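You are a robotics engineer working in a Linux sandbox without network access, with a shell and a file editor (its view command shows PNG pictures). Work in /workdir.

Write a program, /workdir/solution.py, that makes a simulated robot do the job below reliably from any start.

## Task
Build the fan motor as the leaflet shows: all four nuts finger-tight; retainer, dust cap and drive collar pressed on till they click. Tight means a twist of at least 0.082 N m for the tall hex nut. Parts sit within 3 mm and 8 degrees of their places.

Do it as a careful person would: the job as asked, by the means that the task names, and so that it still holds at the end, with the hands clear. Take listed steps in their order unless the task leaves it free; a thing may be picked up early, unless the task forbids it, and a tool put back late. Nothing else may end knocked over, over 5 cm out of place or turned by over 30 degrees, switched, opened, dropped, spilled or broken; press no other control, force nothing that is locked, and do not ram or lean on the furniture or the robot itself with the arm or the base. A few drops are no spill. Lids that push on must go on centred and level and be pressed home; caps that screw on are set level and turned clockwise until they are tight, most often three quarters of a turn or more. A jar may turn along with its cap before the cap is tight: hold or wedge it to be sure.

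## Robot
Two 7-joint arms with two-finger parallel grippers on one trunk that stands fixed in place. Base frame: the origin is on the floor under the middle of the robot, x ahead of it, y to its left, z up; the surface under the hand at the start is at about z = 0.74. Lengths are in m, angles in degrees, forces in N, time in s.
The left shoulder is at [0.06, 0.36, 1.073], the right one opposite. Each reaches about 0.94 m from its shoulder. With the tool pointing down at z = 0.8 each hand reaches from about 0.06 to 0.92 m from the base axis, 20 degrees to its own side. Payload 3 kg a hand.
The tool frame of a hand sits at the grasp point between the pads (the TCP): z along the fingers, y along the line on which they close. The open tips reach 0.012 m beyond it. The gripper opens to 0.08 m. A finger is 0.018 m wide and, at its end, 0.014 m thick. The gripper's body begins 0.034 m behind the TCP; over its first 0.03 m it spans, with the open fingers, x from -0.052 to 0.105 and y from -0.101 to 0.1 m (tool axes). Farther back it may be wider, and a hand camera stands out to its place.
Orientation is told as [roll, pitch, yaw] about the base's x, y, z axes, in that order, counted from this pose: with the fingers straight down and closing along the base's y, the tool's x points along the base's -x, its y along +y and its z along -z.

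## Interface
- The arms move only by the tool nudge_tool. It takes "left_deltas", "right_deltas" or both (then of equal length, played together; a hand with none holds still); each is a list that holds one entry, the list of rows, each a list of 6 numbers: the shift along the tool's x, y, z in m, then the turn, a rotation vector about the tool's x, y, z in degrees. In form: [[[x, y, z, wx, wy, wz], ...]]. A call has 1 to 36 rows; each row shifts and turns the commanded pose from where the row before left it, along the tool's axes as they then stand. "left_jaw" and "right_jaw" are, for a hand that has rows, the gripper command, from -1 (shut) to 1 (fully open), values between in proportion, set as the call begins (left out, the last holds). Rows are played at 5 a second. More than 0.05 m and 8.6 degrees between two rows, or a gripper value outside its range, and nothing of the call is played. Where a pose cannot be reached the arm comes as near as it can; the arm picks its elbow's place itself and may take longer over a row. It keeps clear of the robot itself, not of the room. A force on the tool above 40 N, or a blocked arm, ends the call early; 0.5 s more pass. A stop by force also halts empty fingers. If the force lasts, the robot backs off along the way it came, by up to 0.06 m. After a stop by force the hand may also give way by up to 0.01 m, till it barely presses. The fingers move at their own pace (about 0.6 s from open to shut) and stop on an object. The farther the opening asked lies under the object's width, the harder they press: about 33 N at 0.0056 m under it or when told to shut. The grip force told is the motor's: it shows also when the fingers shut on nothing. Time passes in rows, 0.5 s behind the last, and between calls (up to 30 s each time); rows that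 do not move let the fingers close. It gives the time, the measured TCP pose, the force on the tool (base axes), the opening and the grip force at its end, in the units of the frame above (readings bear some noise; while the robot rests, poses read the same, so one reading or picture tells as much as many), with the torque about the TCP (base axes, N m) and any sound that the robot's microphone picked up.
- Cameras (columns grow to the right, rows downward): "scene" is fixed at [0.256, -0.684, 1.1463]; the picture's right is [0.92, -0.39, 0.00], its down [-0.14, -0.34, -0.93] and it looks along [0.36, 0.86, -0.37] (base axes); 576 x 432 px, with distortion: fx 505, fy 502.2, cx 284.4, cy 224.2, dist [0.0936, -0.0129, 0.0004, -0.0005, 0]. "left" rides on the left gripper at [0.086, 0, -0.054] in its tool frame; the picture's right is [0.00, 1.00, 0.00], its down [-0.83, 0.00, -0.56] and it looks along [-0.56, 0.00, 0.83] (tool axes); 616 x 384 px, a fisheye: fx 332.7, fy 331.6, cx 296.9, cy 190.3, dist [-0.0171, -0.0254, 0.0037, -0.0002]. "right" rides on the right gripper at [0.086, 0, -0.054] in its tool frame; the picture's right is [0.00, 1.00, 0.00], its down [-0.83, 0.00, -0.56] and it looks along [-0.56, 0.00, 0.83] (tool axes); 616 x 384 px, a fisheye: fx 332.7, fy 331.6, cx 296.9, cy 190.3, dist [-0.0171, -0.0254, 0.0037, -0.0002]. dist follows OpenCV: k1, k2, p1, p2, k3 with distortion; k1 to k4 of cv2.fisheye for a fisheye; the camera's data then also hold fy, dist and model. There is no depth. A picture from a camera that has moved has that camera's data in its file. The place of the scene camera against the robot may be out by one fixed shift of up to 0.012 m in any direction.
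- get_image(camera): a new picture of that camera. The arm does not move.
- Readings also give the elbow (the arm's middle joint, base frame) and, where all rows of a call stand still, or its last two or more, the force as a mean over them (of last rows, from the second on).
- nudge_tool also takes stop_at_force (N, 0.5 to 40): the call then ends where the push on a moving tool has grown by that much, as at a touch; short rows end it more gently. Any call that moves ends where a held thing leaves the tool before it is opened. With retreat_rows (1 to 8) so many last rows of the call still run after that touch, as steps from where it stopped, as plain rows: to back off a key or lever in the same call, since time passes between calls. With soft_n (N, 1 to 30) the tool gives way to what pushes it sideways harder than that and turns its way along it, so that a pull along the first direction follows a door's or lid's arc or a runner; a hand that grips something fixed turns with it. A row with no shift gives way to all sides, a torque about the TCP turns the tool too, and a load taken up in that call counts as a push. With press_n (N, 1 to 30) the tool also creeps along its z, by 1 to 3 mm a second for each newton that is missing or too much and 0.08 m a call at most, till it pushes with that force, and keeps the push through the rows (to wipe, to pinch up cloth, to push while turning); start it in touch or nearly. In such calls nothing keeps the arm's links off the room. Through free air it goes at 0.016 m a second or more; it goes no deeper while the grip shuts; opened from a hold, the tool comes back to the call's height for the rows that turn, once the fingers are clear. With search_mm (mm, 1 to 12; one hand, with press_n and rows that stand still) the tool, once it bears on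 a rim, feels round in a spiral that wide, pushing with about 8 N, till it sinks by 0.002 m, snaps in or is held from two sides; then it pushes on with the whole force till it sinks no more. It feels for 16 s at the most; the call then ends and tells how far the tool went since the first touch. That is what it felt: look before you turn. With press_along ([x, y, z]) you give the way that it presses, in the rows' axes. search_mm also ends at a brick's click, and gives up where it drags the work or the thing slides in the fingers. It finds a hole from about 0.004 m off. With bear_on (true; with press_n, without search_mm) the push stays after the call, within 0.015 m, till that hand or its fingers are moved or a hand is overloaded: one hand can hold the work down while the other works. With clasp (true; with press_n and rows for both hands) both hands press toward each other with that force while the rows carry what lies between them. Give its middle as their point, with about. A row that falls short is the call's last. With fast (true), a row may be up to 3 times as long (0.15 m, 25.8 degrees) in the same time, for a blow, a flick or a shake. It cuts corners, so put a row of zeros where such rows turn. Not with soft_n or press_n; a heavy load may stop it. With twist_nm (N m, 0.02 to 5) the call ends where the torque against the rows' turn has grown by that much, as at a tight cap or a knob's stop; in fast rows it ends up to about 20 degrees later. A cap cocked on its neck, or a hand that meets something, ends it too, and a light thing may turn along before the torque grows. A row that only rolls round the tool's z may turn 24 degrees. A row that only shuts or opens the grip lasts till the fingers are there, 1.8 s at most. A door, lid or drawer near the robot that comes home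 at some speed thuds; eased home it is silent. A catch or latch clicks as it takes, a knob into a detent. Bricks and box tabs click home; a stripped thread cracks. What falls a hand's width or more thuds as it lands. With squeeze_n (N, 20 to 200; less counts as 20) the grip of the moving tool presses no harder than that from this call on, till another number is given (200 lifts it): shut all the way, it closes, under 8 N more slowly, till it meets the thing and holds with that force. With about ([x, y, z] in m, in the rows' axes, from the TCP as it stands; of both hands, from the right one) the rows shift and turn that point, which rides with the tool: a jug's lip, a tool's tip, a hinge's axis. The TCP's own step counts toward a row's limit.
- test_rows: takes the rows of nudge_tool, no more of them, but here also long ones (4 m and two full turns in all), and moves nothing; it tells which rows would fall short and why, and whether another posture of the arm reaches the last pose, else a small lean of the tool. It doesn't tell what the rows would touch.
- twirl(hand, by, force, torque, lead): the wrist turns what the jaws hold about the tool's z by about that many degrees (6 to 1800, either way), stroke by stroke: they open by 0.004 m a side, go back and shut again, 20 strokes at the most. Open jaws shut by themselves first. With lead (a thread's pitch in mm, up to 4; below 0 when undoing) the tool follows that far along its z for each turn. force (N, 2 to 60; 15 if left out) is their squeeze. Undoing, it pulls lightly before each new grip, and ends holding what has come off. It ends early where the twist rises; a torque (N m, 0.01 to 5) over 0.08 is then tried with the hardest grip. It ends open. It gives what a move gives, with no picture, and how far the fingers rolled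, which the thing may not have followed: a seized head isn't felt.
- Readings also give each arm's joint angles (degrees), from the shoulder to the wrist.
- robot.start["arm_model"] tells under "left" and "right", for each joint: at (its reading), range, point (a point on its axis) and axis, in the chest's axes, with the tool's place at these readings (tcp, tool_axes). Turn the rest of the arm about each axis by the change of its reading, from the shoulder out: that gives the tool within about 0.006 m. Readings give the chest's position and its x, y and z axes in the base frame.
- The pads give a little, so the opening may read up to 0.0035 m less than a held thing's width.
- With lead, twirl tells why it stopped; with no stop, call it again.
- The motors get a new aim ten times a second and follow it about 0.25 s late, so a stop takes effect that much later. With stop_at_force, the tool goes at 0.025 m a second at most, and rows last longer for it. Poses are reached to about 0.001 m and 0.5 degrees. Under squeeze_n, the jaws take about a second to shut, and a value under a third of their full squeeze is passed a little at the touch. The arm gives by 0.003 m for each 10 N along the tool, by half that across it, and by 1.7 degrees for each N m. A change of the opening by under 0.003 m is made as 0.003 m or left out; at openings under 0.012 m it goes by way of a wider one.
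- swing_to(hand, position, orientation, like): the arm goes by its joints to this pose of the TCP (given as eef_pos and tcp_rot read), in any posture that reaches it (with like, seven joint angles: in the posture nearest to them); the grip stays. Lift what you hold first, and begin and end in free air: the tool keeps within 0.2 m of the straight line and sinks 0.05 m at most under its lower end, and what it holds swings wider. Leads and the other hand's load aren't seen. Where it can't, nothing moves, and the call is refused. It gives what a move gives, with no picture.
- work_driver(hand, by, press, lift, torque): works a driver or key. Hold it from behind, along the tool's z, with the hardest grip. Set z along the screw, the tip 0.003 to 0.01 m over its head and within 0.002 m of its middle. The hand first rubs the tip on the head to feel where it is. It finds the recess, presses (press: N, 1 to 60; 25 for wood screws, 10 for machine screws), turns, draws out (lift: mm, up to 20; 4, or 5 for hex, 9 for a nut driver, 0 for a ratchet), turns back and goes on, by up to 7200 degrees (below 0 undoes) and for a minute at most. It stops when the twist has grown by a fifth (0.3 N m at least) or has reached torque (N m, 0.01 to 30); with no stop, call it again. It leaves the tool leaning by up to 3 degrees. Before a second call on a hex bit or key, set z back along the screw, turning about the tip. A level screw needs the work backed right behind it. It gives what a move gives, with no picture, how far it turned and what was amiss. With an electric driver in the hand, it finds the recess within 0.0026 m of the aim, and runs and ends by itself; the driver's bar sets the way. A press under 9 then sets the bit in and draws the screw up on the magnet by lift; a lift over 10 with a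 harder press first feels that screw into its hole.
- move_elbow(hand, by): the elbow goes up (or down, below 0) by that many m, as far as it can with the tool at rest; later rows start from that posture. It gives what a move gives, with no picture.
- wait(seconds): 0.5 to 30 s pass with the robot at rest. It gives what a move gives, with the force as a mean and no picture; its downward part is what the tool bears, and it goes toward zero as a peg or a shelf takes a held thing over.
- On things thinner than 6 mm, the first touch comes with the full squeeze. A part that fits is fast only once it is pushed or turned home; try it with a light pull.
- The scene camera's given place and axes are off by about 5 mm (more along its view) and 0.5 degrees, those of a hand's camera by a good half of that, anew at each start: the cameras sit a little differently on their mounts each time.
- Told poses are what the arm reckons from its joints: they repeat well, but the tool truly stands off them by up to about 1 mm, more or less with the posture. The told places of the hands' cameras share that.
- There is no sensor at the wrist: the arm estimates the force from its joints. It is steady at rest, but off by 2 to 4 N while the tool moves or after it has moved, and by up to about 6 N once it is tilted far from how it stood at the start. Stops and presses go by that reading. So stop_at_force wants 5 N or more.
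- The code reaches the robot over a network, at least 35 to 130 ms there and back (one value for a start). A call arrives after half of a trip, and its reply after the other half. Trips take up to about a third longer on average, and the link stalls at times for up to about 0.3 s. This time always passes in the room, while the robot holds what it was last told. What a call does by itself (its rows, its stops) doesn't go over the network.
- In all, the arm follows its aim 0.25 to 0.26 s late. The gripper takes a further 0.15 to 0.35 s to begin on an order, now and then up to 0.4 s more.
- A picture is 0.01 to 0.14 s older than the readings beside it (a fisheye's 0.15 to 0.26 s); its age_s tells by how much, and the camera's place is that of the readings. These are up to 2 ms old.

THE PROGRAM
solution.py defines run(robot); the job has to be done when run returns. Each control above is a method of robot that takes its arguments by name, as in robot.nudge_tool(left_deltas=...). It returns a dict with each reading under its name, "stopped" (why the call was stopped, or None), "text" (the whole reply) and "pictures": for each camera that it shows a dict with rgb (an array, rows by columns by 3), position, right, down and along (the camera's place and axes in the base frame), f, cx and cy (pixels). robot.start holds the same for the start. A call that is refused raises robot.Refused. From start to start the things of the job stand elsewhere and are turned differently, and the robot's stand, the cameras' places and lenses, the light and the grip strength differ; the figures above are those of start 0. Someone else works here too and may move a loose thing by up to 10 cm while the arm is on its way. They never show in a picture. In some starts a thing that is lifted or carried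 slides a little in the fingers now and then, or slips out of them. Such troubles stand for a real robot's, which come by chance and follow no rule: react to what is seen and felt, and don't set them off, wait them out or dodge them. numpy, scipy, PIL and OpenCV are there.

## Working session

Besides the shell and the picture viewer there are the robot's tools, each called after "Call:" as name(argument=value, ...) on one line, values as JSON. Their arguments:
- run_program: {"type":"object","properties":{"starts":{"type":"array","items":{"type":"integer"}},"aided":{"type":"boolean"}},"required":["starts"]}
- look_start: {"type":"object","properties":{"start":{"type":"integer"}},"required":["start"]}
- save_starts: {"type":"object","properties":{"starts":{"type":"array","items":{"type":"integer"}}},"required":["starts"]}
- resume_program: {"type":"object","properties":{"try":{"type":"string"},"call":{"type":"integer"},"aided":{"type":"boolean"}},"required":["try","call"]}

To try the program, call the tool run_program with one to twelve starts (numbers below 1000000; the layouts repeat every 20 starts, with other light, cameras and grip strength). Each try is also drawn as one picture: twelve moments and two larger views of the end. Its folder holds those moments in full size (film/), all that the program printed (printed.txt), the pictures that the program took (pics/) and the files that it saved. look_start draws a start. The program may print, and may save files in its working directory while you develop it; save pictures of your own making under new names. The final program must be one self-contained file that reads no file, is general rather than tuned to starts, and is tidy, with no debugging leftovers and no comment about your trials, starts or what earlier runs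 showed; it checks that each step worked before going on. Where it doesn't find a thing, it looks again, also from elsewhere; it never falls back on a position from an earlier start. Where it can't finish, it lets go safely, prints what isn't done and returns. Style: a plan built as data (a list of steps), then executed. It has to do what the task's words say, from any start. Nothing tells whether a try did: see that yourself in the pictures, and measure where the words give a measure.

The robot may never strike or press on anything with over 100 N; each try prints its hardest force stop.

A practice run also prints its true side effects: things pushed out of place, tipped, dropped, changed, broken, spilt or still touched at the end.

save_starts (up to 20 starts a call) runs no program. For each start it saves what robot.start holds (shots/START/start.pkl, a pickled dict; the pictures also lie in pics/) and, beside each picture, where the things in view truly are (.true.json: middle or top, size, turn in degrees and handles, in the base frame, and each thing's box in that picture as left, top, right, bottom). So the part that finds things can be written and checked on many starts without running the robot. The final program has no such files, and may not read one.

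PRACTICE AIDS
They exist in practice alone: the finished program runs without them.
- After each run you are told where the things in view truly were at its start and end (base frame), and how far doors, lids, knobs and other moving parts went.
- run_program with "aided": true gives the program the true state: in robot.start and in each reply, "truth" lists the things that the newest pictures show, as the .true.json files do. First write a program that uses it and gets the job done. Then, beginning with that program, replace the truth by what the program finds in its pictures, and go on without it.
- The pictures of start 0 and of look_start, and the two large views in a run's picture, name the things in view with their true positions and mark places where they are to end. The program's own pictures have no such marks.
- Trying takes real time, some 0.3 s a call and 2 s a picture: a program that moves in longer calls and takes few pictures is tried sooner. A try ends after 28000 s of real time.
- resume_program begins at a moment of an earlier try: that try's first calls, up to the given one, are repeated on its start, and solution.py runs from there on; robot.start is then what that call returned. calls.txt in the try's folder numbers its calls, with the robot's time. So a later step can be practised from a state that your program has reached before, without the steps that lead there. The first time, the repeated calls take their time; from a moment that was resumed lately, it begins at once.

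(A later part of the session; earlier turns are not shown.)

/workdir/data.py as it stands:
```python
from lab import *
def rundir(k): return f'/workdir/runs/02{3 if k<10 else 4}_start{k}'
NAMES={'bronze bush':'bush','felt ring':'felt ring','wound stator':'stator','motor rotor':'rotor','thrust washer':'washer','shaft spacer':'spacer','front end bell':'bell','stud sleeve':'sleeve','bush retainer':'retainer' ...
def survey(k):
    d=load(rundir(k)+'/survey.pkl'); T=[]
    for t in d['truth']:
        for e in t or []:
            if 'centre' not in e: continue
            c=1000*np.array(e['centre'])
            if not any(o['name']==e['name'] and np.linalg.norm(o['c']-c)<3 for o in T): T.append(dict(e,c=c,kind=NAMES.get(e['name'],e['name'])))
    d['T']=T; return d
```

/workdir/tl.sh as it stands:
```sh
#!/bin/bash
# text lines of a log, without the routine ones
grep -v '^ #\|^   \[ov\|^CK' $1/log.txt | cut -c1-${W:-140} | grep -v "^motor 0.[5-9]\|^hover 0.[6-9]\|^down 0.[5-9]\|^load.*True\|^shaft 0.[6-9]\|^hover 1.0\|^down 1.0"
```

```bash
cd /workdir; for k in 1 6; do echo == $k; ./tl.sh runs/030_start$k | tail -22; tail -12 runs/030_start$k/log.txt | cut -c1-330; done
```

```text
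== 1
CHOICE sleeve [418.85   0.05 757.03] 0 left [0. 0.] True 0.0
peck 75.6 [0 0] [-0.1   0.23 -3.77] [-0.6 -1.4 -0.5]
lowered [0.4  0.13 0.03] [ 1.2  0.4 -0.7] False
find sleeve [0.82, 0.82] [23.27 23.34 41.47] 0.5
STEP sleeve 375 586.2 02:52:16
CHOICE sleeve [600.85 -82.51 757.03] 0 left [0. 0.] True 0.0
peck 75.6 [0 0] [ 0.52  0.76 -3.77] [-0.5  0.3  0.4]
lowered [0.12 0.76 0.23] [ 1.2 -0.1  0.4] False
find sleeve [0.67, 0.67] [-23.25 -22.35  41.6 ] 0.2
STEP sleeve 404 625.2 02:52:54
CHOICE sleeve [583.58 194.69 757.03] 0 left [-0.  0.] True 0.0
peck 75.6 [0 0] [ 0.   -0.15 -4.07] [-0.6 -0.6 -0.1]
lowered [ 0.2  -0.05 -0.17] [ 0.4  0.  -0.2] False
find sleeve [0.85, 0.85] [ 23.14 -23.09  41.97] 0.2
STEP sleeve 434 665.7 02:53:43
CHOICE sleeve [366.66 -74.85 757.04] 0 left [-0.  0.] True 0.0
peck 75.6 [0 0] [-0.11  0.21 -4.27] [0.4 0.2 1.7]
lowered [ 0.39  0.41 -0.37] [-0.7 -0.8  0.6] False
find sleeve [0.71, 0.71] [-23.22  23.37  40.69] 0.3
STEP bell 463 705.5 02:54:27
CHOICE bell [526.76 -99.62 758.16] 0 left [-0.  0.] True 0.0
PUT [ 461.81 -150.05  750.62] 0 [0. 0.]
 #480 l  [461.5, -149.2, 804.7] [0.2, -0.2, -0.1] F [1.1, -0.2, -0.6] Mz 0.01 o 0.0 20.5  
 #481 l  [461.5, -150.0, 782.0] [0.1, -0.1, -0.1] F [0.2, -1.9, 0.8] Mz -0.12 o 0.0 20.3  
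 #482 l  [461.2, -149.5, 765.9] [0.1, -0.1, -0.1] F [0.3, -1.3, -0.1] Mz 0.03 o 0.0 20.2 {'stop_at_force': 6} 
 #483 l  [461.3, -149.7, 760.3] [0.1, 0.0, -0.2] F [-0.9, -1.4, 2.0] Mz -0.02 o 0.0 20.6 {'stop_at_force': 5} 
 #484 l  [461.3, -149.7, 760.3] [0.1, -0.1, -0.1] F [-0.3, -2.1, 0.2] Mz 0.0 o 0.0 20.7  
 #485 l  [461.3, -149.4, 760.4] [0.1, -0.1, -0.1] F [-0.4, -2.0, -0.7] Mz 0.03 o 69.8 0.0 {'left_jaw': 0.76} 
 #486 l  [461.2, -149.4, 799.9] [0.2, -0.1, -0.1] F [0.8, -1.0, -0.1] Mz 0.1 o 69.8 0.1  
 #487 l  [401.4, 470.4, 1004.4] [0.0, -0.1, -0.2] F [0.5, -2.0, -1.4] Mz -0.03 o 69.8 0.1  
 #488 l  [401.7, 469.7, 1004.4] [0.2, -0.1, -0.1] F [0.3, -1.9, -1.3] Mz -0.03 o 69.8 0.1  
 #489 l  [400.2, 470.2, 1003.2] [0.2, -0.1, -0.1] F [-0.1, -1.7, -0.5] Mz 0.03 o 69.8 0.0  
 #490 r  [399.7, -470.0, 1003.9] [0.2, 0.1, 0.0] F [1.7, -0.3, -0.8] Mz -0.04 o 19.5 0.1  
 #491 r  [399.7, -470.0, 1003.9] [0.2, 0.1, 0.0] F [1.8, -0.3, -0.8] Mz -0.05 o 19.5 0.0  
== 6
peck 67.3 [0 0] [ 0.09 -0.18 -4.1 ] [-0.6  0.9 -2.8]
lowered [0.13 0.48 0.7 ] [ 0.   1.  -3.2] True
find stator [0.93, 0.93] [ 0.36  0.13 15.76] -0.1
STEP rotor 238 384.3 02:46:21
CHOICE rotor [651.63 458.84 776.  ] 0 left [0. 0.] True 0.0
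peck 28.5 [0 0] [ 0.32 -0.06 -3.68] [ 0.9 -0.3  0.8]
peck 21.3 [0 0] [ 0.02  0.24 -4.38] [0.7 0.3 0.5]
peck 18.6 [0 0] [ 0.02  0.04 -3.68] [0.7 0.8 0.7]
lowered [0.82 0.24 0.22] [0.5 1.6 2.4] True
STEP washer 271 434.9 02:47:38
CHOICE washer [496.56 449.7  757.49] 0 left [0. 0.] True 0.0
peck 111.1 [0 0] [-0.27  0.22 -3.99] [0.7 0.7 0.9]
lowered [-0.23  0.26 -0.09] [ 0.6 -0.1  1.6] False
find washer [0.88, 0.88] [ 0.14  0.79 42.13] -0.0
STEP spacer 298 476.2 02:48:48
CHOICE spacer [539.62 191.86 754.69] 0 left [0. 0.] True 0.0
peck 111.1 [0 0] [ 0.21  0.43 -4.38] [-0.5  1.1  1.6]
lowered [ 0.13  1.   -0.98] [-0.3  0.9  1.3] False
find spacer [0.68, 0.68] [-0.26  0.44 46.01] -0.1
STEP sleeve 325 514.5 02:49:36
CHOICE sleeve [687.51  60.3  757.39] 0 left [-20.   0.] True 0.0
PUT [581.    69.5  757.39] 0 [-90.  -2.]
 #344 l  [580.6, 71.3, 790.4] [0.4, -2.6, -90.1] F [1.0, 0.7, 0.4] Mz -0.01 o 0.0 26.9  
 #345 l  [580.9, 70.7, 773.7] [0.3, -2.6, -90.1] F [-0.1, 1.8, 1.0] Mz 0.0 o 0.0 26.6 {'stop_at_force': 6} 
 #346 l  [581.5, 70.9, 768.1] [0.4, -2.6, -90.1] F [-0.3, 2.1, 0.3] Mz -0.13 o 0.0 26.8 {'stop_at_force': 5} 
 #347 l  [581.5, 70.9, 768.2] [0.4, -2.6, -90.1] F [-0.4, 2.1, 0.3] Mz -0.13 o 0.0 26.1  
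 #348 l  [581.6, 70.9, 768.2] [0.4, -2.6, -90.1] F [-0.5, 2.0, 0.2] Mz -0.12 o 24.1 0.1 {'left_jaw': -0.41} 
 #349 l  [581.5, 71.6, 807.9] [0.4, -2.6, -90.1] F [-0.2, 2.1, 0.4] Mz -0.31 o 24.1 0.1  
 #350 l  [581.1, 71.8, 851.7] [0.4, -2.6, -90.1] F [0.5, 1.6, -0.3] Mz -0.27 o 24.1 0.0  
 #351 l  [400.7, 471.7, 1001.7] [-0.1, -0.2, -0.2] F [-0.1, 0.9, -0.5] Mz -0.2 o 24.1 0.1  
 #352 l  [400.8, 471.2, 1002.2] [0.0, -0.1, -0.4] F [0.1, 0.6, -0.5] Mz -0.14 o 24.1 0.0  
 #353 l  [400.5, 469.9, 1003.1] [0.1, -0.1, -0.4] F [0.0, 1.1, -0.7] Mz -0.24 o 24.1 0.2  
 #354 r  [400.1, -469.9, 1003.0] [0.2, -0.2, -0.1] F [-0.9, 0.1, 0.1] Mz -0.13 o 19.6 0.1  
 #355 r  [400.1, -469.9, 1003.0] [0.2, -0.2, -0.1] F [-0.9, 0.1, 0.1] Mz -0.13 o 19.6 0.0  
```

```bash
cd /workdir; for k in 1 2 3 4 5 6; do echo == $k; grep STEP runs/030_start$k/log.txt | awk '{printf "%s:%s:%d:%s ", $2, $(NF-2), $(NF-1), $NF}'; echo; done; ls runs/030_start1; nproc
```

```text
== 1
bush:93:137:02:41:17 felt:166:277:02:44:37 retainer:193:316:02:45:39 stator:224:363:02:47:17 rotor:251:409:02:48:17 washer:286:459:02:49:38 spacer:315:502:02:50:38 sleeve:344:545:02:51:33 sleeve:375:586:02:52:16 sleeve:404:625:02:52:54 sleeve:434:665:02:53:43 bell:463:705:02:54:27 
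== 2
bush:90:132:02:41:28 felt:171:274:02:43:55 retainer:198:312:02:44:42 stator:263:400:02:47:23 rotor:317:480:02:49:04 
== 3
bush:94:139:02:41:48 felt:121:210:02:42:43 retainer:148:248:02:43:26 stator:180:295:02:44:44 rotor:229:363:02:46:26 washer:270:421:02:48:11 spacer:297:462:02:49:13 sleeve:548:833:02:55:24 sleeve:599:903:02:56:37 sleeve:652:975:02:57:47 sleeve:705:1045:02:59:03 
== 4
bush:93:138:02:41:39 felt:143:235:02:43:12 retainer:171:273:02:43:51 stator:202:317:02:45:18 rotor:230:357:02:46:10 washer:263:403:02:47:14 spacer:294:447:02:48:20 sleeve:368:543:02:50:18 sleeve:422:613:02:51:39 sleeve:481:682:02:52:50 sleeve:513:725:02:53:29 bell:551:779:02:54:15 nut:583:826:02:55:02 nut:612:869:02:56:05 nut:667:941:02:57:43 nut:695:978:02:58:35 bush:750:1053:03:00:23 felt:783:1102:03:01:52 cap:818:1154:03:03:57 collar:852:1206:03:06:10 
== 5
bush:92:137:02:41:42 felt:120:208:02:42:42 retainer:149:247:02:43:26 stator:183:296:02:44:55 rotor:212:338:02:45:54 washer:249:392:02:47:13 spacer:276:432:02:48:13 sleeve:302:469:02:48:55 sleeve:332:509:02:49:42 sleeve:363:551:02:50:34 sleeve:391:589:02:51:08 bell:425:639:02:51:57 nut:469:703:02:53:37 nut:529:772:02:55:18 nut:604:886:02:57:53 nut:637:927:02:58:53 bush:671:979:03:00:05 felt:704:1029:03:01:19 cap:740:1080:03:03:07 collar:773:1128:03:05:56 
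== 6
bush:97:147:02:41:37 felt:127:221:02:42:36 retainer:154:259:02:43:14 stator:209:339:02:45:21 rotor:238:384:02:46:21 washer:271:434:02:47:38 spacer:298:476:02:48:48 sleeve:325:514:02:49:36 
calls.txt
ck0.pkl
ck1.pkl
ck10.pkl
ck11.pkl
ck2.pkl
ck3.pkl
ck4.pkl
ck5.pkl
ck6.pkl
ck7.pkl
ck8.pkl
ck9.pkl
film
film.png
log.txt
ov00.jpg
ov01.jpg
ov02.jpg
pics
printed.txt
solution.py
survey1.pkl
vw
2
```

```bash
cd /workdir; grep -A32 'CHOICE bell' runs/030_start1/log.txt | cut -c1-300; echo; grep -A30 'CHOICE sleeve' runs/030_start6/log.txt | cut -c1-260
```

```text
CHOICE bell [526.76 -99.62 758.16] 0 left [-0.  0.] True 0.0
 #465 l  [513.6, 73.3, 886.5] [-0.1, -0.1, 0.0] F [1.5, -1.1, 0.9] Mz -0.03 o 18.6 0.1  
 #466 l  [526.2, -100.1, 886.9] [0.0, 0.0, 0.0] F [-1.4, 1.7, 1.6] Mz 0.0 o 72.0 0.0 {'left_jaw': 0.81} 
 #467 l  [526.5, -99.2, 822.5] [-0.2, -0.1, 0.0] F [0.5, 0.1, -0.4] Mz 0.01 o 72.0 0.1  
hover 0.98 [ 0.03 -1.    0.  ] [-0.   -0.    0.12]
   [ov02]
 #469 l  [526.3, -100.9, 817.9] [-0.2, -0.1, 0.0] F [0.5, 0.3, 0.1] Mz 0.05 o 72.0 0.1  
 #470 l  [526.3, -100.9, 768.2] [-0.2, -0.1, 0.0] F [1.3, 0.3, -0.7] Mz -0.05 o 72.0 0.0 {'stop_at_force': 9} 
 #471 l  [526.3, -100.9, 767.8] [-0.2, -0.1, 0.0] F [0.3, 0.7, -0.9] Mz -0.08 o 72.0 0.0  
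 #472 l  [526.7, -101.2, 767.4] [-0.2, -0.1, 0.0] F [-0.1, 1.3, -1.6] Mz 0.02 o 72.0 0.1  
down 0.91 [ 0.22 -1.05  0.04] [-0.25  0.58 12.2 ]
 #474 l  [526.7, -101.2, 767.4] [-0.2, -0.1, 0.0] F [-0.1, 1.3, -1.5] Mz 0.02 o 57.0 32.8 {'left_jaw': -1.0} 
 #475 l  [526.9, -100.8, 807.0] [-0.2, -0.1, 0.0] F [-0.4, 0.7, 0.0] Mz -0.03 o 57.0 33.0  
load bell 0.81 slid 0.32 swung -0.2 [-0.47 -0.24 12.16] opening 57.0 33.0 True
   [ov02]
 #477 l  [527.2, -100.0, 868.9] [0.1, -0.1, -0.1] F [0.6, 0.8, 0.4] Mz 0.18 o 0.0 20.4  ['stopped in row 4 (left hand): the held thing left the tool; the commanded pose is now the measured one']
 #478 l  [526.6, -100.6, 882.7] [0.1, -0.1, -0.1] F [0.3, 1.1, 0.9] Mz 0.07 o 0.0 20.8  
PUT [ 461.81 -150.05  750.62] 0 [0. 0.]
 #480 l  [461.5, -149.2, 804.7] [0.2, -0.2, -0.1] F [1.1, -0.2, -0.6] Mz 0.01 o 0.0 20.5  
 #481 l  [461.5, -150.0, 782.0] [0.1, -0.1, -0.1] F [0.2, -1.9, 0.8] Mz -0.12 o 0.0 20.3  
 #482 l  [461.2, -149.5, 765.9] [0.1, -0.1, -0.1] F [0.3, -1.3, -0.1] Mz 0.03 o 0.0 20.2 {'stop_at_force': 6} 
 #483 l  [461.3, -149.7, 760.3] [0.1, 0.0, -0.2] F [-0.9, -1.4, 2.0] Mz -0.02 o 0.0 20.6 {'stop_at_force': 5} 
 #484 l  [461.3, -149.7, 760.3] [0.1, -0.1, -0.1] F [-0.3, -2.1, 0.2] Mz 0.0 o 0.0 20.7  
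 #485 l  [461.3, -149.4, 760.4] [0.1, -0.1, -0.1] F [-0.4, -2.0, -0.7] Mz 0.03 o 69.8 0.0 {'left_jaw': 0.76} 
 #486 l  [461.2, -149.4, 799.9] [0.2, -0.1, -0.1] F [0.8, -1.0, -0.1] Mz 0.1 o 69.8 0.1  
 #487 l  [401.4, 470.4, 1004.4] [0.0, -0.1, -0.2] F [0.5, -2.0, -1.4] Mz -0.03 o 69.8 0.1  
 #488 l  [401.7, 469.7, 1004.4] [0.2, -0.1, -0.1] F [0.3, -1.9, -1.3] Mz -0.03 o 69.8 0.1  
 #489 l  [400.2, 470.2, 1003.2] [0.2, -0.1, -0.1] F [-0.1, -1.7, -0.5] Mz 0.03 o 69.8 0.0  
 #490 r  [399.7, -470.0, 1003.9] [0.2, 0.1, 0.0] F [1.7, -0.3, -0.8] Mz -0.04 o 19.5 0.1  
 #491 r  [399.7, -470.0, 1003.9] [0.2, 0.1, 0.0] F [1.8, -0.3, -0.8] Mz -0.05 o 19.5 0.0  

CHOICE sleeve [687.51  60.3  757.39] 0 left [-20.   0.] True 0.0
 #327 l  [636.3, 151.7, 885.9] [0.0, 0.0, -0.4] F [0.2, 1.2, 0.1] Mz -0.33 o 20.7 0.2  
 #328 l  [687.1, 60.4, 885.4] [0.1, -0.1, -20.4] F [0.6, 1.9, 0.6] Mz -0.04 o 25.9 0.0 {'left_jaw': -0.35} 
 #329 l  [686.5, 60.6, 823.0] [0.0, -0.1, -20.2] F [0.8, 1.6, 1.7] Mz -0.08 o 25.9 0.1  
 #330 l  [687.5, 61.0, 824.0] [0.0, -0.1, -20.2] F [0.6, 1.2, 1.2] Mz -0.15 o 25.9 0.0  
hover 0.77 [ 0.14  0.68 -0.  ] [-0.   -0.    6.71]
   [ov01]
 #332 l  [688.3, 61.0, 819.1] [0.0, -0.1, -20.2] F [0.1, 0.7, 0.8] Mz -0.04 o 25.9 0.1  
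 #333 l  [688.4, 61.3, 768.4] [0.0, -0.1, -20.2] F [-1.1, 0.1, 2.1] Mz -0.03 o 25.9 0.1 {'stop_at_force': 9} 
 #334 l  [688.2, 61.0, 769.2] [0.0, -0.1, -20.2] F [-0.9, 0.7, 1.4] Mz -0.09 o 25.9 0.1  
 #335 l  [688.3, 60.9, 769.1] [0.0, -0.1, -20.2] F [-0.8, 0.9, 1.0] Mz -0.13 o 25.9 0.1  
down 0.72 [0.29 0.61 0.01] [ 0.51 -0.16 21.1 ]
 #337 l  [688.3, 60.9, 769.1] [0.0, -0.1, -20.2] F [-1.0, 0.9, 0.9] Mz -0.12 o 11.1 33.6 {'left_jaw': -1.0} 
 #338 l  [688.0, 61.8, 808.6] [0.0, -0.1, -20.2] F [0.0, 1.5, 0.9] Mz -0.19 o 11.1 33.9  
load sleeve 0.75 slid 1.27 swung 2.3 [-0.19  0.26 21.09] opening 11.1 33.9 True
   [ov01]
 #340 l  [687.6, 61.1, 880.4] [0.0, -0.2, -20.2] F [0.4, 0.4, 0.3] Mz -0.26 o 0.0 26.7  ['heard: thud', 'stopped in row 5 (left hand): the held thing left the tool; the commanded pose is now the measured one']
 #341 l  [687.5, 61.4, 892.5] [0.0, -0.1, -20.2] F [1.0, 1.2, 0.9] Mz -0.2 o 0.0 26.5  
PUT [581.    69.5  757.39] 0 [-90.  -2.]
 #343 l  [581.5, 71.0, 806.3] [0.5, -2.6, -90.3] F [1.6, 0.5, 0.5] Mz 0.04 o 0.0 26.2  
 #344 l  [580.6, 71.3, 790.4] [0.4, -2.6, -90.1] F [1.0, 0.7, 0.4] Mz -0.01 o 0.0 26.9  
 #345 l  [580.9, 70.7, 773.7] [0.3, -2.6, -90.1] F [-0.1, 1.8, 1.0] Mz 0.0 o 0.0 26.6 {'stop_at_force': 6} 
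 #346 l  [581.5, 70.9, 768.1] [0.4, -2.6, -90.1] F [-0.3, 2.1, 0.3] Mz -0.13 o 0.0 26.8 {'stop_at_force': 5} 
 #347 l  [581.5, 70.9, 768.2] [0.4, -2.6, -90.1] F [-0.4, 2.1, 0.3] Mz -0.13 o 0.0 26.1  
 #348 l  [581.6, 70.9, 768.2] [0.4, -2.6, -90.1] F [-0.5, 2.0, 0.2] Mz -0.12 o 24.1 0.1 {'left_jaw': -0.41} 
 #349 l  [581.5, 71.6, 807.9] [0.4, -2.6, -90.1] F [-0.2, 2.1, 0.4] Mz -0.31 o 24.1 0.1  
 #350 l  [581.1, 71.8, 851.7] [0.4, -2.6, -90.1] F [0.5, 1.6, -0.3] Mz -0.27 o 24.1 0.0  
 #351 l  [400.7, 471.7, 1001.7] [-0.1, -0.2, -0.2] F [-0.1, 0.9, -0.5] Mz -0.2 o 24.1 0.1  
 #352 l  [400.8, 471.2, 1002.2] [0.0, -0.1, -0.4] F [0.1, 0.6, -0.5] Mz -0.14 o 24.1 0.0  
 #353 l  [400.5, 469.9, 1003.1] [0.1, -0.1, -0.4] F [0.0, 1.1, -0.7] Mz -0.24 o 24.1 0.2  
 #354 r  [400.1, -469.9, 1003.0] [0.2, -0.2, -0.1] F [-0.9, 0.1, 0.1] Mz -0.13 o 19.6 0.1  
```

```bash
cd /workdir; ./tl.sh runs/030_start3 | sed -n '/STEP spacer/,$p' | cut -c1-130 | head -150
```

```text
STEP spacer 297 462.0 02:49:13
inventory Counter() bell 677,1,757 /0 0.58; cap 526,-18,752 /0 0.64; felt ring 699,-105,751 /0 0.89; collar 628,172,752 /0 0.76; s
inventory Counter() bell 677,0,757 /0 0.67; cap 526,-18,752 /0 0.46; felt ring 699,-105,751 /0 0.90; collar 628,172,752 /0 0.61; s
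inventory Counter() bell 678,0,757 /0 0.63; cap 526,-18,751 /0 0.72; felt ring 700,-105,751 /0 0.90; collar 629,172,752 /0 0.75; n
inventory Counter() bell 678,0,757 /0 0.60; cap 526,-18,752 /0 0.78; felt ring 699,-105,751 /0 0.88; collar 629,172,752 /0 0.68; s
CHOICE spacer [462.09 436.71 745.49] 90 left [ -3. -25.] False 2.2
PUT [530.5  410.   753.19] 0 [-7. 45.]
CHOICE spacer [530.5  410.   753.19] 0 left [10.  0.] True 0.0
peck 111.1 [0 0] [-0.07  0.71 -3.48] [-0.1  0.8  1.8]
lowered [-0.3   0.21 -0.88] [-0.3  0.9  2.2] False
find spacer [0.81, 0.81] [-0.4  -0.17 47.17] -0.6
STEP sleeve 548 833.2 02:55:24
CHOICE sleeve [753.85 116.3  755.9 ] 0 left [10.  5.] False -1.3
PUT [630.5   70.   755.89] 0 [-90.   3.]
CHOICE sleeve [630.5   70.   755.89] 0 left [10.  0.] True 0.0
peck 75.6 [0 0] [-0.17 -0.32 -4.  ] [0.8 1.2 0.9]
lowered [-0.27 -0.12 -0.8 ] [0.  0.5 0.9] False
find sleeve [0.73, 0.73] [23.36 22.95 39.81] -0.2
STEP sleeve 599 903.7 02:56:37
CHOICE sleeve [840.93 168.17 747.9 ] 0 left [-20. -20.] False -1.6
PUT [710.5  250.   755.89] 0 [-45. -19.]
CHOICE sleeve [710.5  250.   755.89] 0 left [40.  0.] True 0.0
peck 75.6 [0 0] [-0.44  0.58 -3.5 ] [ 1.1 -0.5  1.1]
lowered [ 0.16  0.18 -0.1 ] [-0.4  0.6  1.8] False
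find sleeve [0.77, 0.77] [-23.31 -22.76  40.99] -0.7
STEP sleeve 652 975.5 02:57:47
CHOICE sleeve [799.54 -21.95 755.9 ] 0 left [-30. -25.] False -0.7
PUT [610.5   10.   755.89] 0 [-30. -25.]
CHOICE sleeve [610.5   10.   755.89] 0 left [0. 0.] True 0.0
peck 75.6 [0 0] [-0.37  0.6  -3.1 ] [0.6 1.1 1.4]
lowered [-0.27  0.5   0.5 ] [0.2 0.3 1.2] False
find sleeve [0.67, 0.67] [ 23.3  -22.8   40.92] -1.0
STEP sleeve 705 1045.2 02:59:03
CHOICE sleeve [ 609.07 -215.46  755.9 ] 0 right [  0. -15.] False -1.7
PUT [ 610.5  -190.    755.89] 0 [  0. -15.]
CHOICE sleeve [ 610.5  -190.    755.89] 0 right [ 0. 15.] False -1.7
PUT [ 610.5  -190.    755.89] 0 [-0. 14.]
CHOICE sleeve [ 610.5  -190.    755.89] 0 right [ 0. 15.] False -1.7
PUT [ 610.5  -190.    755.89] 0 [ 0. 14.]
CHOICE sleeve [ 610.5  -190.    755.89] 0 right [ 0. 15.] False -1.7
PUT [ 610.5  -190.    755.89] 0 [ 0. 15.]
CHOICE sleeve [ 610.5  -190.    755.89] 0 right [ 0. 15.] False -1.7
PUT [ 610.5  -190.    755.89] 0 [-0. 15.]
CHOICE sleeve [ 610.5  -190.    755.89] 0 right [ 0. 15.] False -1.7
PUT [ 610.5  -190.    755.89] 0 [-0. 14.]
CHOICE sleeve [ 610.5  -190.    755.89] 0 right [ 0. 15.] False -1.7
PUT [ 610.5  -190.    755.89] 0 [ 0. 14.]
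CHOICE sleeve [ 610.5  -190.    755.89] 0 right [  0. -15.] False -1.7
load sleeve 0.44 slid 0.84 swung -2.3 [ 1.84 -0.11 21.19] opening 11.0 33.0 False
REFIND 0.71 [ 5.3   0.12 18.19] r[  41.96 -158.79   -5.9 ]
PUT [ 610.5  -190.    755.89] 0 [  0. -16.]
CHOICE sleeve [ 610.5  -190.    755.89] 0 right [ 0. 15.] False -1.7
PUT [ 610.5  -190.    755.89] 0 [ 0. 15.]
CHOICE sleeve [ 610.5  -190.    755.89] 0 right [ 0. 15.] False -1.7
PUT [ 610.5  -190.    755.89] 0 [ 0. 14.]
CHOICE sleeve [ 610.5  -190.    755.89] 0 right [ 0. 15.] False -1.7
PUT [ 610.5  -190.    755.89] 0 [ 0. 15.]
CHOICE sleeve [ 610.5  -190.    755.89] 0 right [ 0. 15.] False -1.7
PUT [ 610.5  -190.    755.89] 0 [ 0. 15.]
```

```bash
cd /workdir; grep '^inventory' runs/030_start3/log.txt | sed 's/; /\n   /g' | grep -n 'invent\|spacer'; ls runs/030_start3; grep -c test_rows runs/030_start3/calls.txt; tail -3 runs/030_start3/calls.txt | cut -c1-250; cat t4.py
```

```text
1:inventory Counter() stator 805,232,771 /3 0.57
14:   spacer 461,438,745 /90 0.60
21:inventory Counter() bell 677,1,757 /0 0.58
33:   spacer 461,438,745 /90 0.54
35:inventory Counter() bell 677,0,757 /0 0.67
47:   spacer 461,437,745 /90 0.57
49:inventory Counter() bell 678,0,757 /0 0.63
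61:   spacer 972,38,745 /90 0.58
63:inventory Counter() bell 678,0,757 /0 0.60
75:   spacer 462,437,745 /89 0.53
calls.txt
ck0.pkl
ck1.pkl
ck10.pkl
ck2.pkl
ck3.pkl
ck4.pkl
ck5.pkl
ck6.pkl
ck7.pkl
ck8.pkl
ck9.pkl
film
film.png
log.txt
ov00.jpg
ov01.jpg
ov02.jpg
ov03.jpg
pics
printed.txt
slide1.pkl
solution.py
survey1.pkl
survey2.pkl
survey3.pkl
survey4.pkl
survey5.pkl
vw
319
1222 1377.9 s nudge_tool
1223 1381.7 s nudge_tool
1224 1383.6 s nudge_tool
from data import *
class FR: start=load('shots/0/start.pkl')
H=[Hand(FR,n) for n in('left','right')]
ORDER=['bush','felt ring','retainer','stator','rotor','washer','spacer','sleeve','bell','nut','cap','collar']
def one(k):
    B=load(f'v/b{k}.pkl'); base=next(p for p in B.parts if p.name=='base'); out=[]; t=time.time()
    full=Body([*base.prisms,slab(29.2,29.2,6,15,77),tube(4,0,111),tube(15,0,93)],base.pose); mid=Body([*base.prisms,slab(29.2,29.2,6,15,49),tube(4,0,111)],base.pose)
    for p in B.parts:
        if p is base: continue
        i=ORDER.index(p.name); late=p.name in('bush','felt ring')
        room=Room(B.fixed,[q for q in B.parts if q is not p and q is not base and ORDER.index(q.name)>=i]+[base if i<5 and not late else mid if i<9 and not late else full])
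        F=[h for h in H if h.stretch(Pose(base.pose.p+vec(z=60),tool(0)))<775]
        G=[(g.cost,h,g) for g in grasps(p,room,True,lambda P:True) for h in F if h.may_reach(g.pose)] or [(30+g.cost,h,g) for g in grasps(p,room,False,lambda P:any(h.may_reach(P) for h in H)) for h in H if h.may_reach(g.pose)]
        if not G: out.append(f'NONE {p.name} {p.middle.round()} tilt {p.pose.tilt:.0f}'); continue
        c,h,g=min(G,key=lambda a:a[0])
        if not g.proper:
            ld=Part(p.name,g.pose.inverse()*p.pose)
            out.append(f'{p.name}/{p.pose.tilt:.0f} {h.name[0]} c{c:.0f}'+('' if g.proper else f' {h.angles(g.pose)[1]:.0f}->{[int(a) for a in upright_leans(ld)[:1]]}'))
    return f'{k} {time.time()-t:.0f}s '+'; '.join(out)
if __name__=='__main__':
    from multiprocessing import Pool
    cv2.setNumThreads(1)
    with Pool(2) as P:
        for r in P.imap(one,[int(a) for a in sys.argv[1:]] or range(20)): print(r,flush=True)
```

```bash
cd /workdir; ./tl.sh runs/030_start2 | cut -c1-150 | head -60; tail -12 runs/030_start2/log.txt | cut -c1-200; tail -20 runs/030_start2/printed.txt
```

```text
calibrate left base 0.83 [686.96 -49.54 747.34] r[  0.26  -0.13 179.96] [-0.03  0.98  3.8 ] [ 0.68 -2.87  3.67] r[-0.1   0.1   0.03]
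calibrate right base 0.82 [686.21 -49.55 747.58] r[  0.39  -0.05 179.84] [-1.52  0.69 -0.93] [-0.37  1.52  0.19] r[-0.04  0.3   0.35]
inventory Counter() stator 799,-210,773 /0 0.79; bell 676,-199,758 /0 0.75; rotor 863,74,757 /99 0.74; retainer 756,14,753 /0 0.84; cap 803,
STEP bush 90 132.3 02:41:28
CHOICE bush [788.31 -33.33 754.59] 0 right [-20. -20.] False -0.1
PUT [610.5  -29.5  754.58] 0 [-20. -22.]
CHOICE bush [610.5  -29.5  754.58] 0 right [-30.   0.] True 0.0
load bush 0.5 slid 0.34 swung 0.8 [-1.41  0.07 20.2 ] opening 12.7 34.9 False
REFIND 0.71 [-2.32 -0.06 22.24] r[ -44.9  -167.6     2.56]
PUT [610.5  -69.5  754.58] 0 [45. -7.]
CHOICE bush [610.5  -69.5  754.58] 0 right [30.  0.] True 0.0
peck 9.0 [0 0] [-0.38  0.23 -3.91] [-1.  -2.8  0.6]
lowered [-0.08  0.47  0.29] [-2.  -3.5  4.5] False
find bush [0.86, 0.86] [0.04 0.23 4.08] -0.2
STEP felt ring 171 274.1 02:43:55
CHOICE felt ring [512.99  35.62 752.09] 0 right [0. 0.] True 0.0
peck 18.7 [0 0] [-0.28 -0.37 -4.11] [ 0.3 -1.5  0.6]
lowered [-0.28 -0.27  0.19] [-0.4 -0.1  1.1] False
find felt ring [0.81, 0.81] [0.3  0.09 8.14] -0.1
STEP retainer 198 312.7 02:44:42
CHOICE retainer [755.54  13.67 752.58] 0 left [-80. -25.] False -1.3
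PUT [650.5   70.5  752.58] 0 [-80. -24.]
CHOICE retainer [650.5   70.5  752.58] 0 left [-20.   0.] True 0.0
peck 18.7 [0 0] [ 0.02 -0.27 -4.01] [ 0.9 -1.7  0.1]
lowered [-0.08 -0.27  1.89] [ 0.9 -1.2  0.3] True
pressed [-0.07 -0.37 11.59] [-4.1  2.8 19.5] True
find retainer [0.7, 0.7] [ 0.13 -0.27 10.19] 0.1
STEP stator 263 400.8 02:47:23
CHOICE stator [ 799.31 -210.25  772.59] 0 right [ 50. -20.] False -2.3
PUT [ 690.5  -329.5   772.58] 0 [ 50. -21.]
CHOICE stator [ 690.5  -329.5   772.58] 0 right [-40.   0.] True 0.0
peck 67.3 [0 0] [ 0.09  0.01 -4.58] [-0.5 -2.  -3.5]
lowered [-0.05  0.06  0.52] [ 0.2 -1.6 -1.7] True
find stator [0.95, 0.95] [ 0.24  0.35 15.8 ] 0.3
STEP rotor 317 480.3 02:49:04
inventory Counter() bell 676,-200,758 /0 0.77; rotor 862,74,757 /99 0.72; cap 803,-364,753 /0 0.82; collar 517,-73,753 /0 0.88; washer 546,2
CHOICE rotor [862.5   74.21 757.41] 100 left [ -3. -30.] False 65.0
PUT [550.5   90.5  764.91] 100 [ -4. -30.]
CHOICE rotor [550.5   90.5  764.91] 100 left [-183.   -5.] False 0.7
CHOICE rotor [554.16  93.65 764.9 ] 102 left [-185.  -10.] False 2.3
load rotor 0.49 slid 0.49 swung 0.1 [-70.49   0.62   5.44] opening 7.3 34.9 False
REFIND 0.7 [-73.11   0.24  17.3 ] r[-114.01   33.31 -104.81]
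PUT [590.5   90.5  775.58] 0 [-185.   85.]
CHOICE rotor [590.5   90.5  775.58] 0 left [0. 0.] True 0.0
hover 0.17 [10.08 -9.   -0.  ] [ 0.   -0.   -1.23]
inventory Counter() bell 676,-199,758 /0 0.80; rotor 621,75,765 /102 0.65; cap 803,-364,753 /0 0.91; collar 517,-72,753 /0 0.92; washer 547,
CHOICE rotor [621.13  75.42 764.7 ] 102 left [-21.   0.] False 60.0
hover 0.58 [-2.3   1.34  2.55] [ 0.07 -0.15  0.6 ]
CHOICE rotor [618.83  76.76 767.26] 102 left [-20.   0.] False 60.0
 #506 l  [619.1, 76.8, 829.8] [-0.2, 0.0, -20.5] F [0.3, -0.8, -2.5] Mz -0.06 o 46.2 0.1  
hover 0.68 [ 0.52 -0.   -0.5 ] [-2.11  0.82  0.19]
   [ov01]
 #508 l  [620.3, 76.6, 825.0] [-0.2, 0.0, -20.5] F [-0.2, -1.1, -1.5] Mz 0.04 o 46.2 0.1  
 #509 l  [619.5, 76.3, 774.9] [-0.2, 0.0, -20.5] F [-1.4, 0.8, 0.8] Mz 0.13 o 46.2 0.2 {'stop_at_force': 9} 
 #510 l  [619.5, 76.4, 774.7] [-0.2, 0.0, -20.5] F [0.1, 0.1, 0.2] Mz 0.0 o 46.2 0.0  
down 0.77 [ 0.83 -0.5  -1.5 ] [27.24  0.31  3.34]
 #512 l  [619.4, 76.4, 774.9] [-0.2, 0.0, -20.5] F [-0.1, 0.1, -0.1] Mz -0.01 o 32.0 34.5 {'left_jaw': -1.0} 
 #513 l  [620.0, 76.6, 814.5] [-0.2, 0.0, -20.5] F [-0.6, -0.4, -3.2] Mz -0.17 o 32.0 35.2  
load rotor 0.67 slid 1.2 swung -1.1 [28.41  0.35  3.36] opening 32.0 35.2 True
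   [ov01]
 #515 l  [620.0, 76.5, 838.5] [-0.2, 0.0, -20.5] F [0.5, -0.5, -2.2] Mz -0.09 o 32.0 35.2  
Traceback (most recent call last):
  File "solution.py", line 6, in run
    lab.main(robot)
    ~~~~~~~~^^^^^^^
  File "/workdir/lab.py", line 71, in main
    run(tap)
    ~~~^^^^^
  File "/workdir/src/h_fitter.py", line 505, in run
    fitter.stand_clear()
    ~~~~~~~~~~~~~~~~~~^^
  File "/workdir/src/h_fitter.py", line 487, in stand_clear
    self.put_down(hand, PLAN[len(self.motor.built)])
    ~~~~~~~~~~~~~^^^^^^^^^^^^^^^^^^^^^^^^^^^^^^^^^^^
  File "/workdir/src/h_fitter.py", line 272, in put_down
    raise Trouble(f"there is no room to put the {hand.load.name} down")
lab.Trouble: there is no room to put the rotor down
```

```bash
cd /workdir; grep -n 'stopped' runs/030_start4/log.txt | grep -v "stop_at_force" | cut -c1-330; ./tl.sh runs/030_start4 | cut -c1-120 | grep -v '^peck\|^lowered\|^find\|^calib' | head -70
```

```text
1099: #866 r  [419.3, -362.8, 760.5] [-0.3, 0.0, 2.5] F [3.0, -0.5, -1.6] Mz -0.13 o 18.5 42.2 {'right_jaw': -1.0} ['stopped in row 5 (right hand): the force on the tool passed its limit at 40 N (the readings are from after the stop); the commanded pose is now the measured one']
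inventory Counter() bell 627,-150,758 /0 0.87; stator 488,-135,772 /0 0.84; rotor 772,50,775 /0 0.83; cap 762,-153,752 /
STEP bush 93 138.2 02:41:39
CHOICE bush [714.81  59.36 754.35] 0 left [-80. -30.] False -0.5
PUT [661.64 100.07 754.34] 0 [-45. -28.]
CHOICE bush [661.64 100.07 754.34] 0 left [30.  0.] True 0.0
STEP felt ring 143 235.4 02:43:12
CHOICE felt ring [451.57  -0.82 751.84] 0 left [0. 0.] True 0.0
STEP retainer 171 273.9 02:43:51
CHOICE retainer [482.51  82.25 752.35] 0 left [10.  0.] True 0.0
pressed [ 0.66 -0.27 10.7 ] [-3.2  3.6 18.8] True
STEP stator 202 317.9 02:45:18
CHOICE stator [ 487.69 -134.69  772.36] 0 left [0. 0.] True 0.0
STEP rotor 230 357.8 02:46:10
CHOICE rotor [771.8   50.28 775.36] 0 left [0. 0.] True 0.0
STEP washer 263 403.2 02:47:14
CHOICE washer [496.31 300.21 756.85] 0 left [-0.  0.] True 0.0
STEP spacer 294 447.5 02:48:20
CHOICE spacer [579.7   32.11 754.04] 0 left [-10. -25.] False -2.1
load spacer 0.47 slid 0.48 swung 0.6 [ 3.59 -0.03 16.53] opening 12.8 41.6 False
REFIND 0.71 [ 7.24  0.48 14.52] r[ -21.98 -145.55    6.96]
PUT [561.56  40.21 754.04] 0 [-10. -27.]
CHOICE spacer [561.56  40.21 754.04] 0 left [-50.   0.] True 0.0
CHOICE spacer [564.97  38.74 754.04] 0 left [  0. -25.] False -2.1
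PUT [561.56  40.21 754.04] 0 [  0. -24.]
CHOICE spacer [561.56  40.21 754.04] 0 left [-50.   0.] True 0.0
STEP sleeve 368 543.6 02:50:18
CHOICE sleeve [705.86 -15.59 756.74] 0 left [20. 10.] False -1.1
PUT [661.64 100.07 756.74] 0 [20. 10.]
CHOICE sleeve [661.64 100.07 756.74] 0 left [-70.   0.] True 0.0
STEP sleeve 422 613.5 02:51:39
CHOICE sleeve [791.13 -66.17 748.74] 0 left [  0. -25.] False -0.7
load sleeve 0.64 slid 0.7 swung 3.1 [ 5.88  0.02 20.96] opening 10.4 41.7 False
REFIND 0.85 [ 8.58  0.12 18.1 ] r[  -5.92 -154.75    1.83]
PUT [661.64 100.07 756.74] 0 [-45. -25.]
CHOICE sleeve [661.64 100.07 756.74] 0 left [-70.   0.] True 0.0
CHOICE sleeve [662.46  97.47 756.74] 0 left [-70.   0.] True 0.0
STEP sleeve 481 682.9 02:52:50
CHOICE sleeve [551.5  166.23 756.76] 0 left [0. 0.] True 0.0
STEP sleeve 513 725.6 02:53:29
CHOICE sleeve [ 621.17 -388.27  756.75] 0 right [0. 0.] True 0.0
STEP bell 551 779.6 02:54:15
CHOICE bell [ 627.08 -149.98  757.85] 0 right [-90.   0.] True 0.0
STEP nut 583 826.8 02:55:02
CHOICE nut [759.99  -9.49 753.34] 0 right [169.   0.] True 0.0
STEP nut 612 869.5 02:56:05
CHOICE nut [532.65  94.09 753.34] 0 right [7. 0.] True 0.0
load nut 0.89 slid 1.52 swung -0.5 [ 1.13  0.51 16.86] opening 11.2 42.1 False
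REFIND 0.94 [ 0.1   0.46 17.72] r[ -1.56 179.79  -0.05]
PUT [561.42 -59.79 753.34] 0 [76.  0.]
CHOICE nut [561.42 -59.79 753.34] 0 right [75.  0.] True 0.0
STEP nut 667 941.1 02:57:43
CHOICE nut [ 616.87 -207.8   753.35] 0 right [11.  0.] True 0.0
STEP nut 695 978.0 02:58:35
CHOICE nut [ 583.02 -401.23  745.45] 90 right [ 91. -25.] False 3.8
PUT [ 581.02 -339.81  753.34] 0 [91. 44.]
CHOICE nut [ 581.02 -339.81  753.34] 0 right [-0.  0.] True 0.0
CHOICE nut [ 581.42 -336.78  753.34] 0 right [3. 0.] True 0.0
STEP bush 750 1053.0 03:00:23
CHOICE bush [494.58 129.19 754.35] 0 right [0. 0.] True 0.0
STEP felt ring 783 1102.0 03:01:52
CHOICE felt ring [575.78 226.08 751.84] 0 left [-0.  0.] True 0.0
STEP cap 818 1154.1 03:03:57
CHOICE cap [ 762.08 -152.57  752.35] 0 right [0. 0.] True 0.0
pressed [ 0.64  0.33 72.31] [-3.1 -1.3 16.5] True
STEP collar 852 1206.1 03:06:10
CHOICE collar [ 421.36 -362.97  751.18] 38 right [-1.  0.] False -6.3
PUT [ 481.02 -339.67  752.34] 0 [ 2. 35.]
CHOICE collar [ 481.02 -339.67  752.34] 0 right [0. 0.] True 0.0
pressed [ 1.73  0.82 82.92] [ 0.1  0.1 14.5] True
```

```bash
cd /workdir; sed -n 1086,1112p runs/030_start4/log.txt | cut -c1-200; cat data.py; sed -n '/^CHOICE rotor \[550.5   90.5  764.91\]/,/^CHOICE rotor \[590/p' runs/030_start2/log.txt | cut -c1-170 | head -60
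```

```text
 #854 r  [637.4, 2.7, 886.8] [-0.3, -0.3, 0.8] F [2.8, 1.0, -1.5] Mz -0.04 o 36.6 0.1  
 #855 r  [418.6, -362.6, 888.1] [0.0, 0.1, -0.5] F [1.9, 2.3, -0.5] Mz -0.12 o 33.5 0.0 {'right_jaw': -0.15} 
 #856 r  [419.2, -362.4, 817.5] [-0.1, 0.2, -0.5] F [1.8, 0.6, 0.2] Mz 0.05 o 33.5 0.2  
 #857 r  [420.3, -363.4, 815.7] [-0.1, 0.2, -0.5] F [1.3, 0.4, 0.2] Mz -0.12 o 33.5 0.0  
hover 0.99 [-0.66  0.22 -0.29] [ 1.08 -1.32 -0.  ]
   [ov04]
 #859 r  [419.2, -363.6, 810.1] [-0.1, 0.2, -0.5] F [1.0, -0.1, 0.7] Mz -0.13 o 33.5 0.1  
 #860 r  [419.4, -363.1, 760.7] [-0.1, 0.2, -0.5] F [0.6, -0.7, 0.3] Mz 0.02 o 33.5 0.1 {'stop_at_force': 9} 
 #861 r  [419.3, -363.3, 760.5] [-0.1, 0.2, -0.5] F [-0.8, 0.5, 2.8] Mz -0.01 o 33.5 0.0  
 #862 r  [419.2, -363.4, 760.8] [-0.1, 0.2, -0.5] F [0.8, 0.3, -0.6] Mz 0.05 o 33.5 0.0  
down 0.8 [-0.32  0.22 -0.79] [-5.03  0.84 14.27]
 #864 r  [420.2, -363.1, 760.3] [0.0, 0.2, 2.0] F [1.1, 0.1, 0.3] Mz 0.08 o 33.5 0.0  
 #865 r  [419.7, -362.9, 760.3] [0.0, 0.1, 2.5] F [1.7, -0.3, 1.0] Mz -0.07 o 33.5 0.0  
 #866 r  [419.3, -362.8, 760.5] [-0.3, 0.0, 2.5] F [3.0, -0.5, -1.6] Mz -0.13 o 18.5 42.2 {'right_jaw': -1.0} ['stopped in row 5 (right hand): the force on the tool passed its limit at 40 N (the readi
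 #867 r  [419.4, -362.7, 799.8] [-0.4, 0.0, 2.5] F [2.5, -0.2, -1.4] Mz -0.06 o 18.5 41.9  
load collar 0.85 slid 0.49 swung 1.2 [-4.61  0.42 13.79] opening 18.5 41.9 True
   [ov05]
PUT [ 481.02 -339.67  752.34] 0 [ 2. 35.]
 #870 r  [485.9, -339.9, 785.3] [-0.5, 35.0, 2.2] F [0.9, 1.3, -0.6] Mz -0.16 o 18.5 42.6  
 #871 r  [485.9, -339.7, 784.9] [-0.5, 34.9, 2.2] F [1.2, 1.4, -0.5] Mz 0.04 o 18.5 42.0  
 #872 r  [485.2, -340.4, 767.7] [-0.5, 35.0, 2.2] F [3.2, 0.6, 2.1] Mz -0.02 o 18.5 42.6 {'stop_at_force': 6} 
 #873 r  [486.0, -339.7, 763.2] [-0.4, 35.0, 2.3] F [2.8, -0.3, 3.7] Mz 0.02 o 18.5 42.1 {'stop_at_force': 5} 
 #874 r  [487.0, -339.3, 763.1] [-0.5, 34.9, 2.2] F [3.4, -0.1, 0.9] Mz 0.04 o 18.5 42.1  
 #875 r  [486.9, -339.3, 763.2] [-0.5, 34.9, 2.2] F [3.5, -0.3, 0.8] Mz 0.08 o 31.5 0.2 {'right_jaw': -0.2} 
 #876 r  [486.7, -339.2, 802.7] [-0.5, 34.9, 2.2] F [3.4, 0.0, -1.8] Mz 0.02 o 31.5 0.2  
CHOICE collar [ 481.02 -339.67  752.34] 0 right [0. 0.] True 0.0
 #878 r  [481.5, -339.8, 817.8] [-0.5, -0.1, 0.2] F [1.6, 0.9, -2.4] Mz -0.03 o 34.5 0.1 {'right_jaw': -0.15} 
from lab import *
def rundir(k): return f'/workdir/runs/02{3 if k<10 else 4}_start{k}'
NAMES={'bronze bush':'bush','felt ring':'felt ring','wound stator':'stator','motor rotor':'rotor','thrust washer':'washer','shaft spacer':'spacer','front end bell':'bell','stud sleeve':'sleeve','bush retainer':'retainer','tall hex nut':'nut','dust cap':'cap','drive collar':'collar'}
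def survey(k):
    d=load(rundir(k)+'/survey.pkl'); T=[]
    for t in d['truth']:
        for e in t or []:
            if 'centre' not in e: continue
            c=1000*np.array(e['centre'])
            if not any(o['name']==e['name'] and np.linalg.norm(o['c']-c)<3 for o in T): T.append(dict(e,c=c,kind=NAMES.get(e['name'],e['name'])))
    d['T']=T; return d
CHOICE rotor [550.5   90.5  764.91] 100 left [-183.   -5.] False 0.7
 #413 l  [613.2, 87.1, 817.1] [0.1, -5.1, 176.5] F [-0.2, 0.2, -1.8] Mz -0.05 o 22.0 0.0 {'left_jaw': -0.45} 
 #414 l  [613.1, 87.2, 817.3] [0.1, -5.1, 176.7] F [-0.4, 0.1, -2.1] Mz 0.02 o 22.0 0.1  
hover 0.74 [ 3.66  3.15 -0.01] [-0.85  2.59 -1.6 ]
   [ov01]
CHOICE rotor [554.16  93.65 764.9 ] 102 left [-185.  -10.] False 2.3
 #417 l  [597.1, 90.2, 819.0] [0.4, -9.8, 174.8] F [2.5, 0.6, -0.9] Mz -0.04 o 22.0 0.2 {'left_jaw': -0.45} 
 #418 l  [597.3, 90.1, 819.0] [0.4, -9.9, 174.8] F [2.7, 0.5, -0.8] Mz -0.05 o 22.0 0.1  
hover 0.65 [-0.8   0.12 -0.31] [0.37 0.59 0.18]
   [ov01]
 #420 l  [595.8, 90.4, 814.1] [0.4, -9.9, 174.8] F [1.9, 0.6, -0.5] Mz 0.07 o 22.0 0.1  
 #421 l  [596.1, 90.4, 764.0] [0.4, -9.9, 174.8] F [0.4, 0.0, 0.6] Mz 0.09 o 22.0 0.0 {'stop_at_force': 9} 
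 #422 l  [596.1, 90.3, 763.9] [0.4, -9.9, 174.8] F [1.4, 0.0, -0.1] Mz 0.0 o 22.0 0.1  
down 0.63 [ 0.68 -0.05  0.32] [-69.     0.64   5.25]
 #424 l  [597.3, 89.9, 765.2] [0.4, -9.9, 174.8] F [0.7, 0.3, -0.4] Mz -0.14 o 22.0 0.0  
 #425 l  [597.8, 89.8, 763.8] [0.4, -9.9, 174.8] F [0.5, 0.0, -0.2] Mz 0.06 o 22.0 0.1  
 #426 l  [597.8, 89.8, 763.8] [0.4, -9.9, 174.8] F [0.5, -0.4, -0.2] Mz 0.08 o 7.3 34.9 {'left_jaw': -1.0} 
 #427 l  [597.2, 89.7, 803.5] [0.2, -10.1, 174.4] F [3.2, 0.9, -2.2] Mz -0.21 o 7.3 34.9  
load rotor 0.49 slid 0.49 swung 0.1 [-70.49   0.62   5.44] opening 7.3 34.9 False
   [ov01]
REFIND 0.7 [-73.11   0.24  17.3 ] r[-114.01   33.31 -104.81]
   [ov01]
PUT [590.5   90.5  775.58] 0 [-185.   85.]
 #430 l  [597.5, 90.7, 838.7] [0.2, -10.1, 174.4] F [1.2, -1.2, -2.9] Mz -0.16 o 7.3 34.8  
 #431 l  [579.4, 91.7, 843.6] [1.4, 85.0, 176.1] F [0.2, 1.2, -3.9] Mz -0.21 o 7.3 35.1  
 #432 l  [580.3, 91.1, 843.6] [1.6, 85.0, 176.3] F [-0.1, 1.2, -3.1] Mz -0.28 o 7.3 35.4  
 #433 l  [580.1, 91.3, 826.8] [1.7, 85.0, 176.4] F [1.2, 2.1, -2.1] Mz -0.15 o 7.3 35.4 {'stop_at_force': 6} 
 #434 l  [580.3, 91.6, 820.4] [1.6, 85.0, 176.3] F [0.1, 2.9, -3.4] Mz -0.28 o 7.3 35.7 {'stop_at_force': 5} 
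 #435 l  [581.4, 91.0, 820.4] [1.6, 85.1, 176.3] F [-0.1, 2.9, -3.2] Mz -0.33 o 7.3 35.4  
 #436 l  [581.4, 90.9, 820.4] [1.6, 85.1, 176.3] F [-0.2, 2.9, -2.3] Mz -0.34 o 20.3 0.2 {'left_jaw': -0.5} 
 #437 l  [581.0, 92.1, 860.0] [1.5, 85.0, 176.2] F [-1.2, 3.1, -2.8] Mz -0.62 o 20.3 0.0  
CHOICE rotor [590.5   90.5  775.58] 0 left [0. 0.] True 0.0
```

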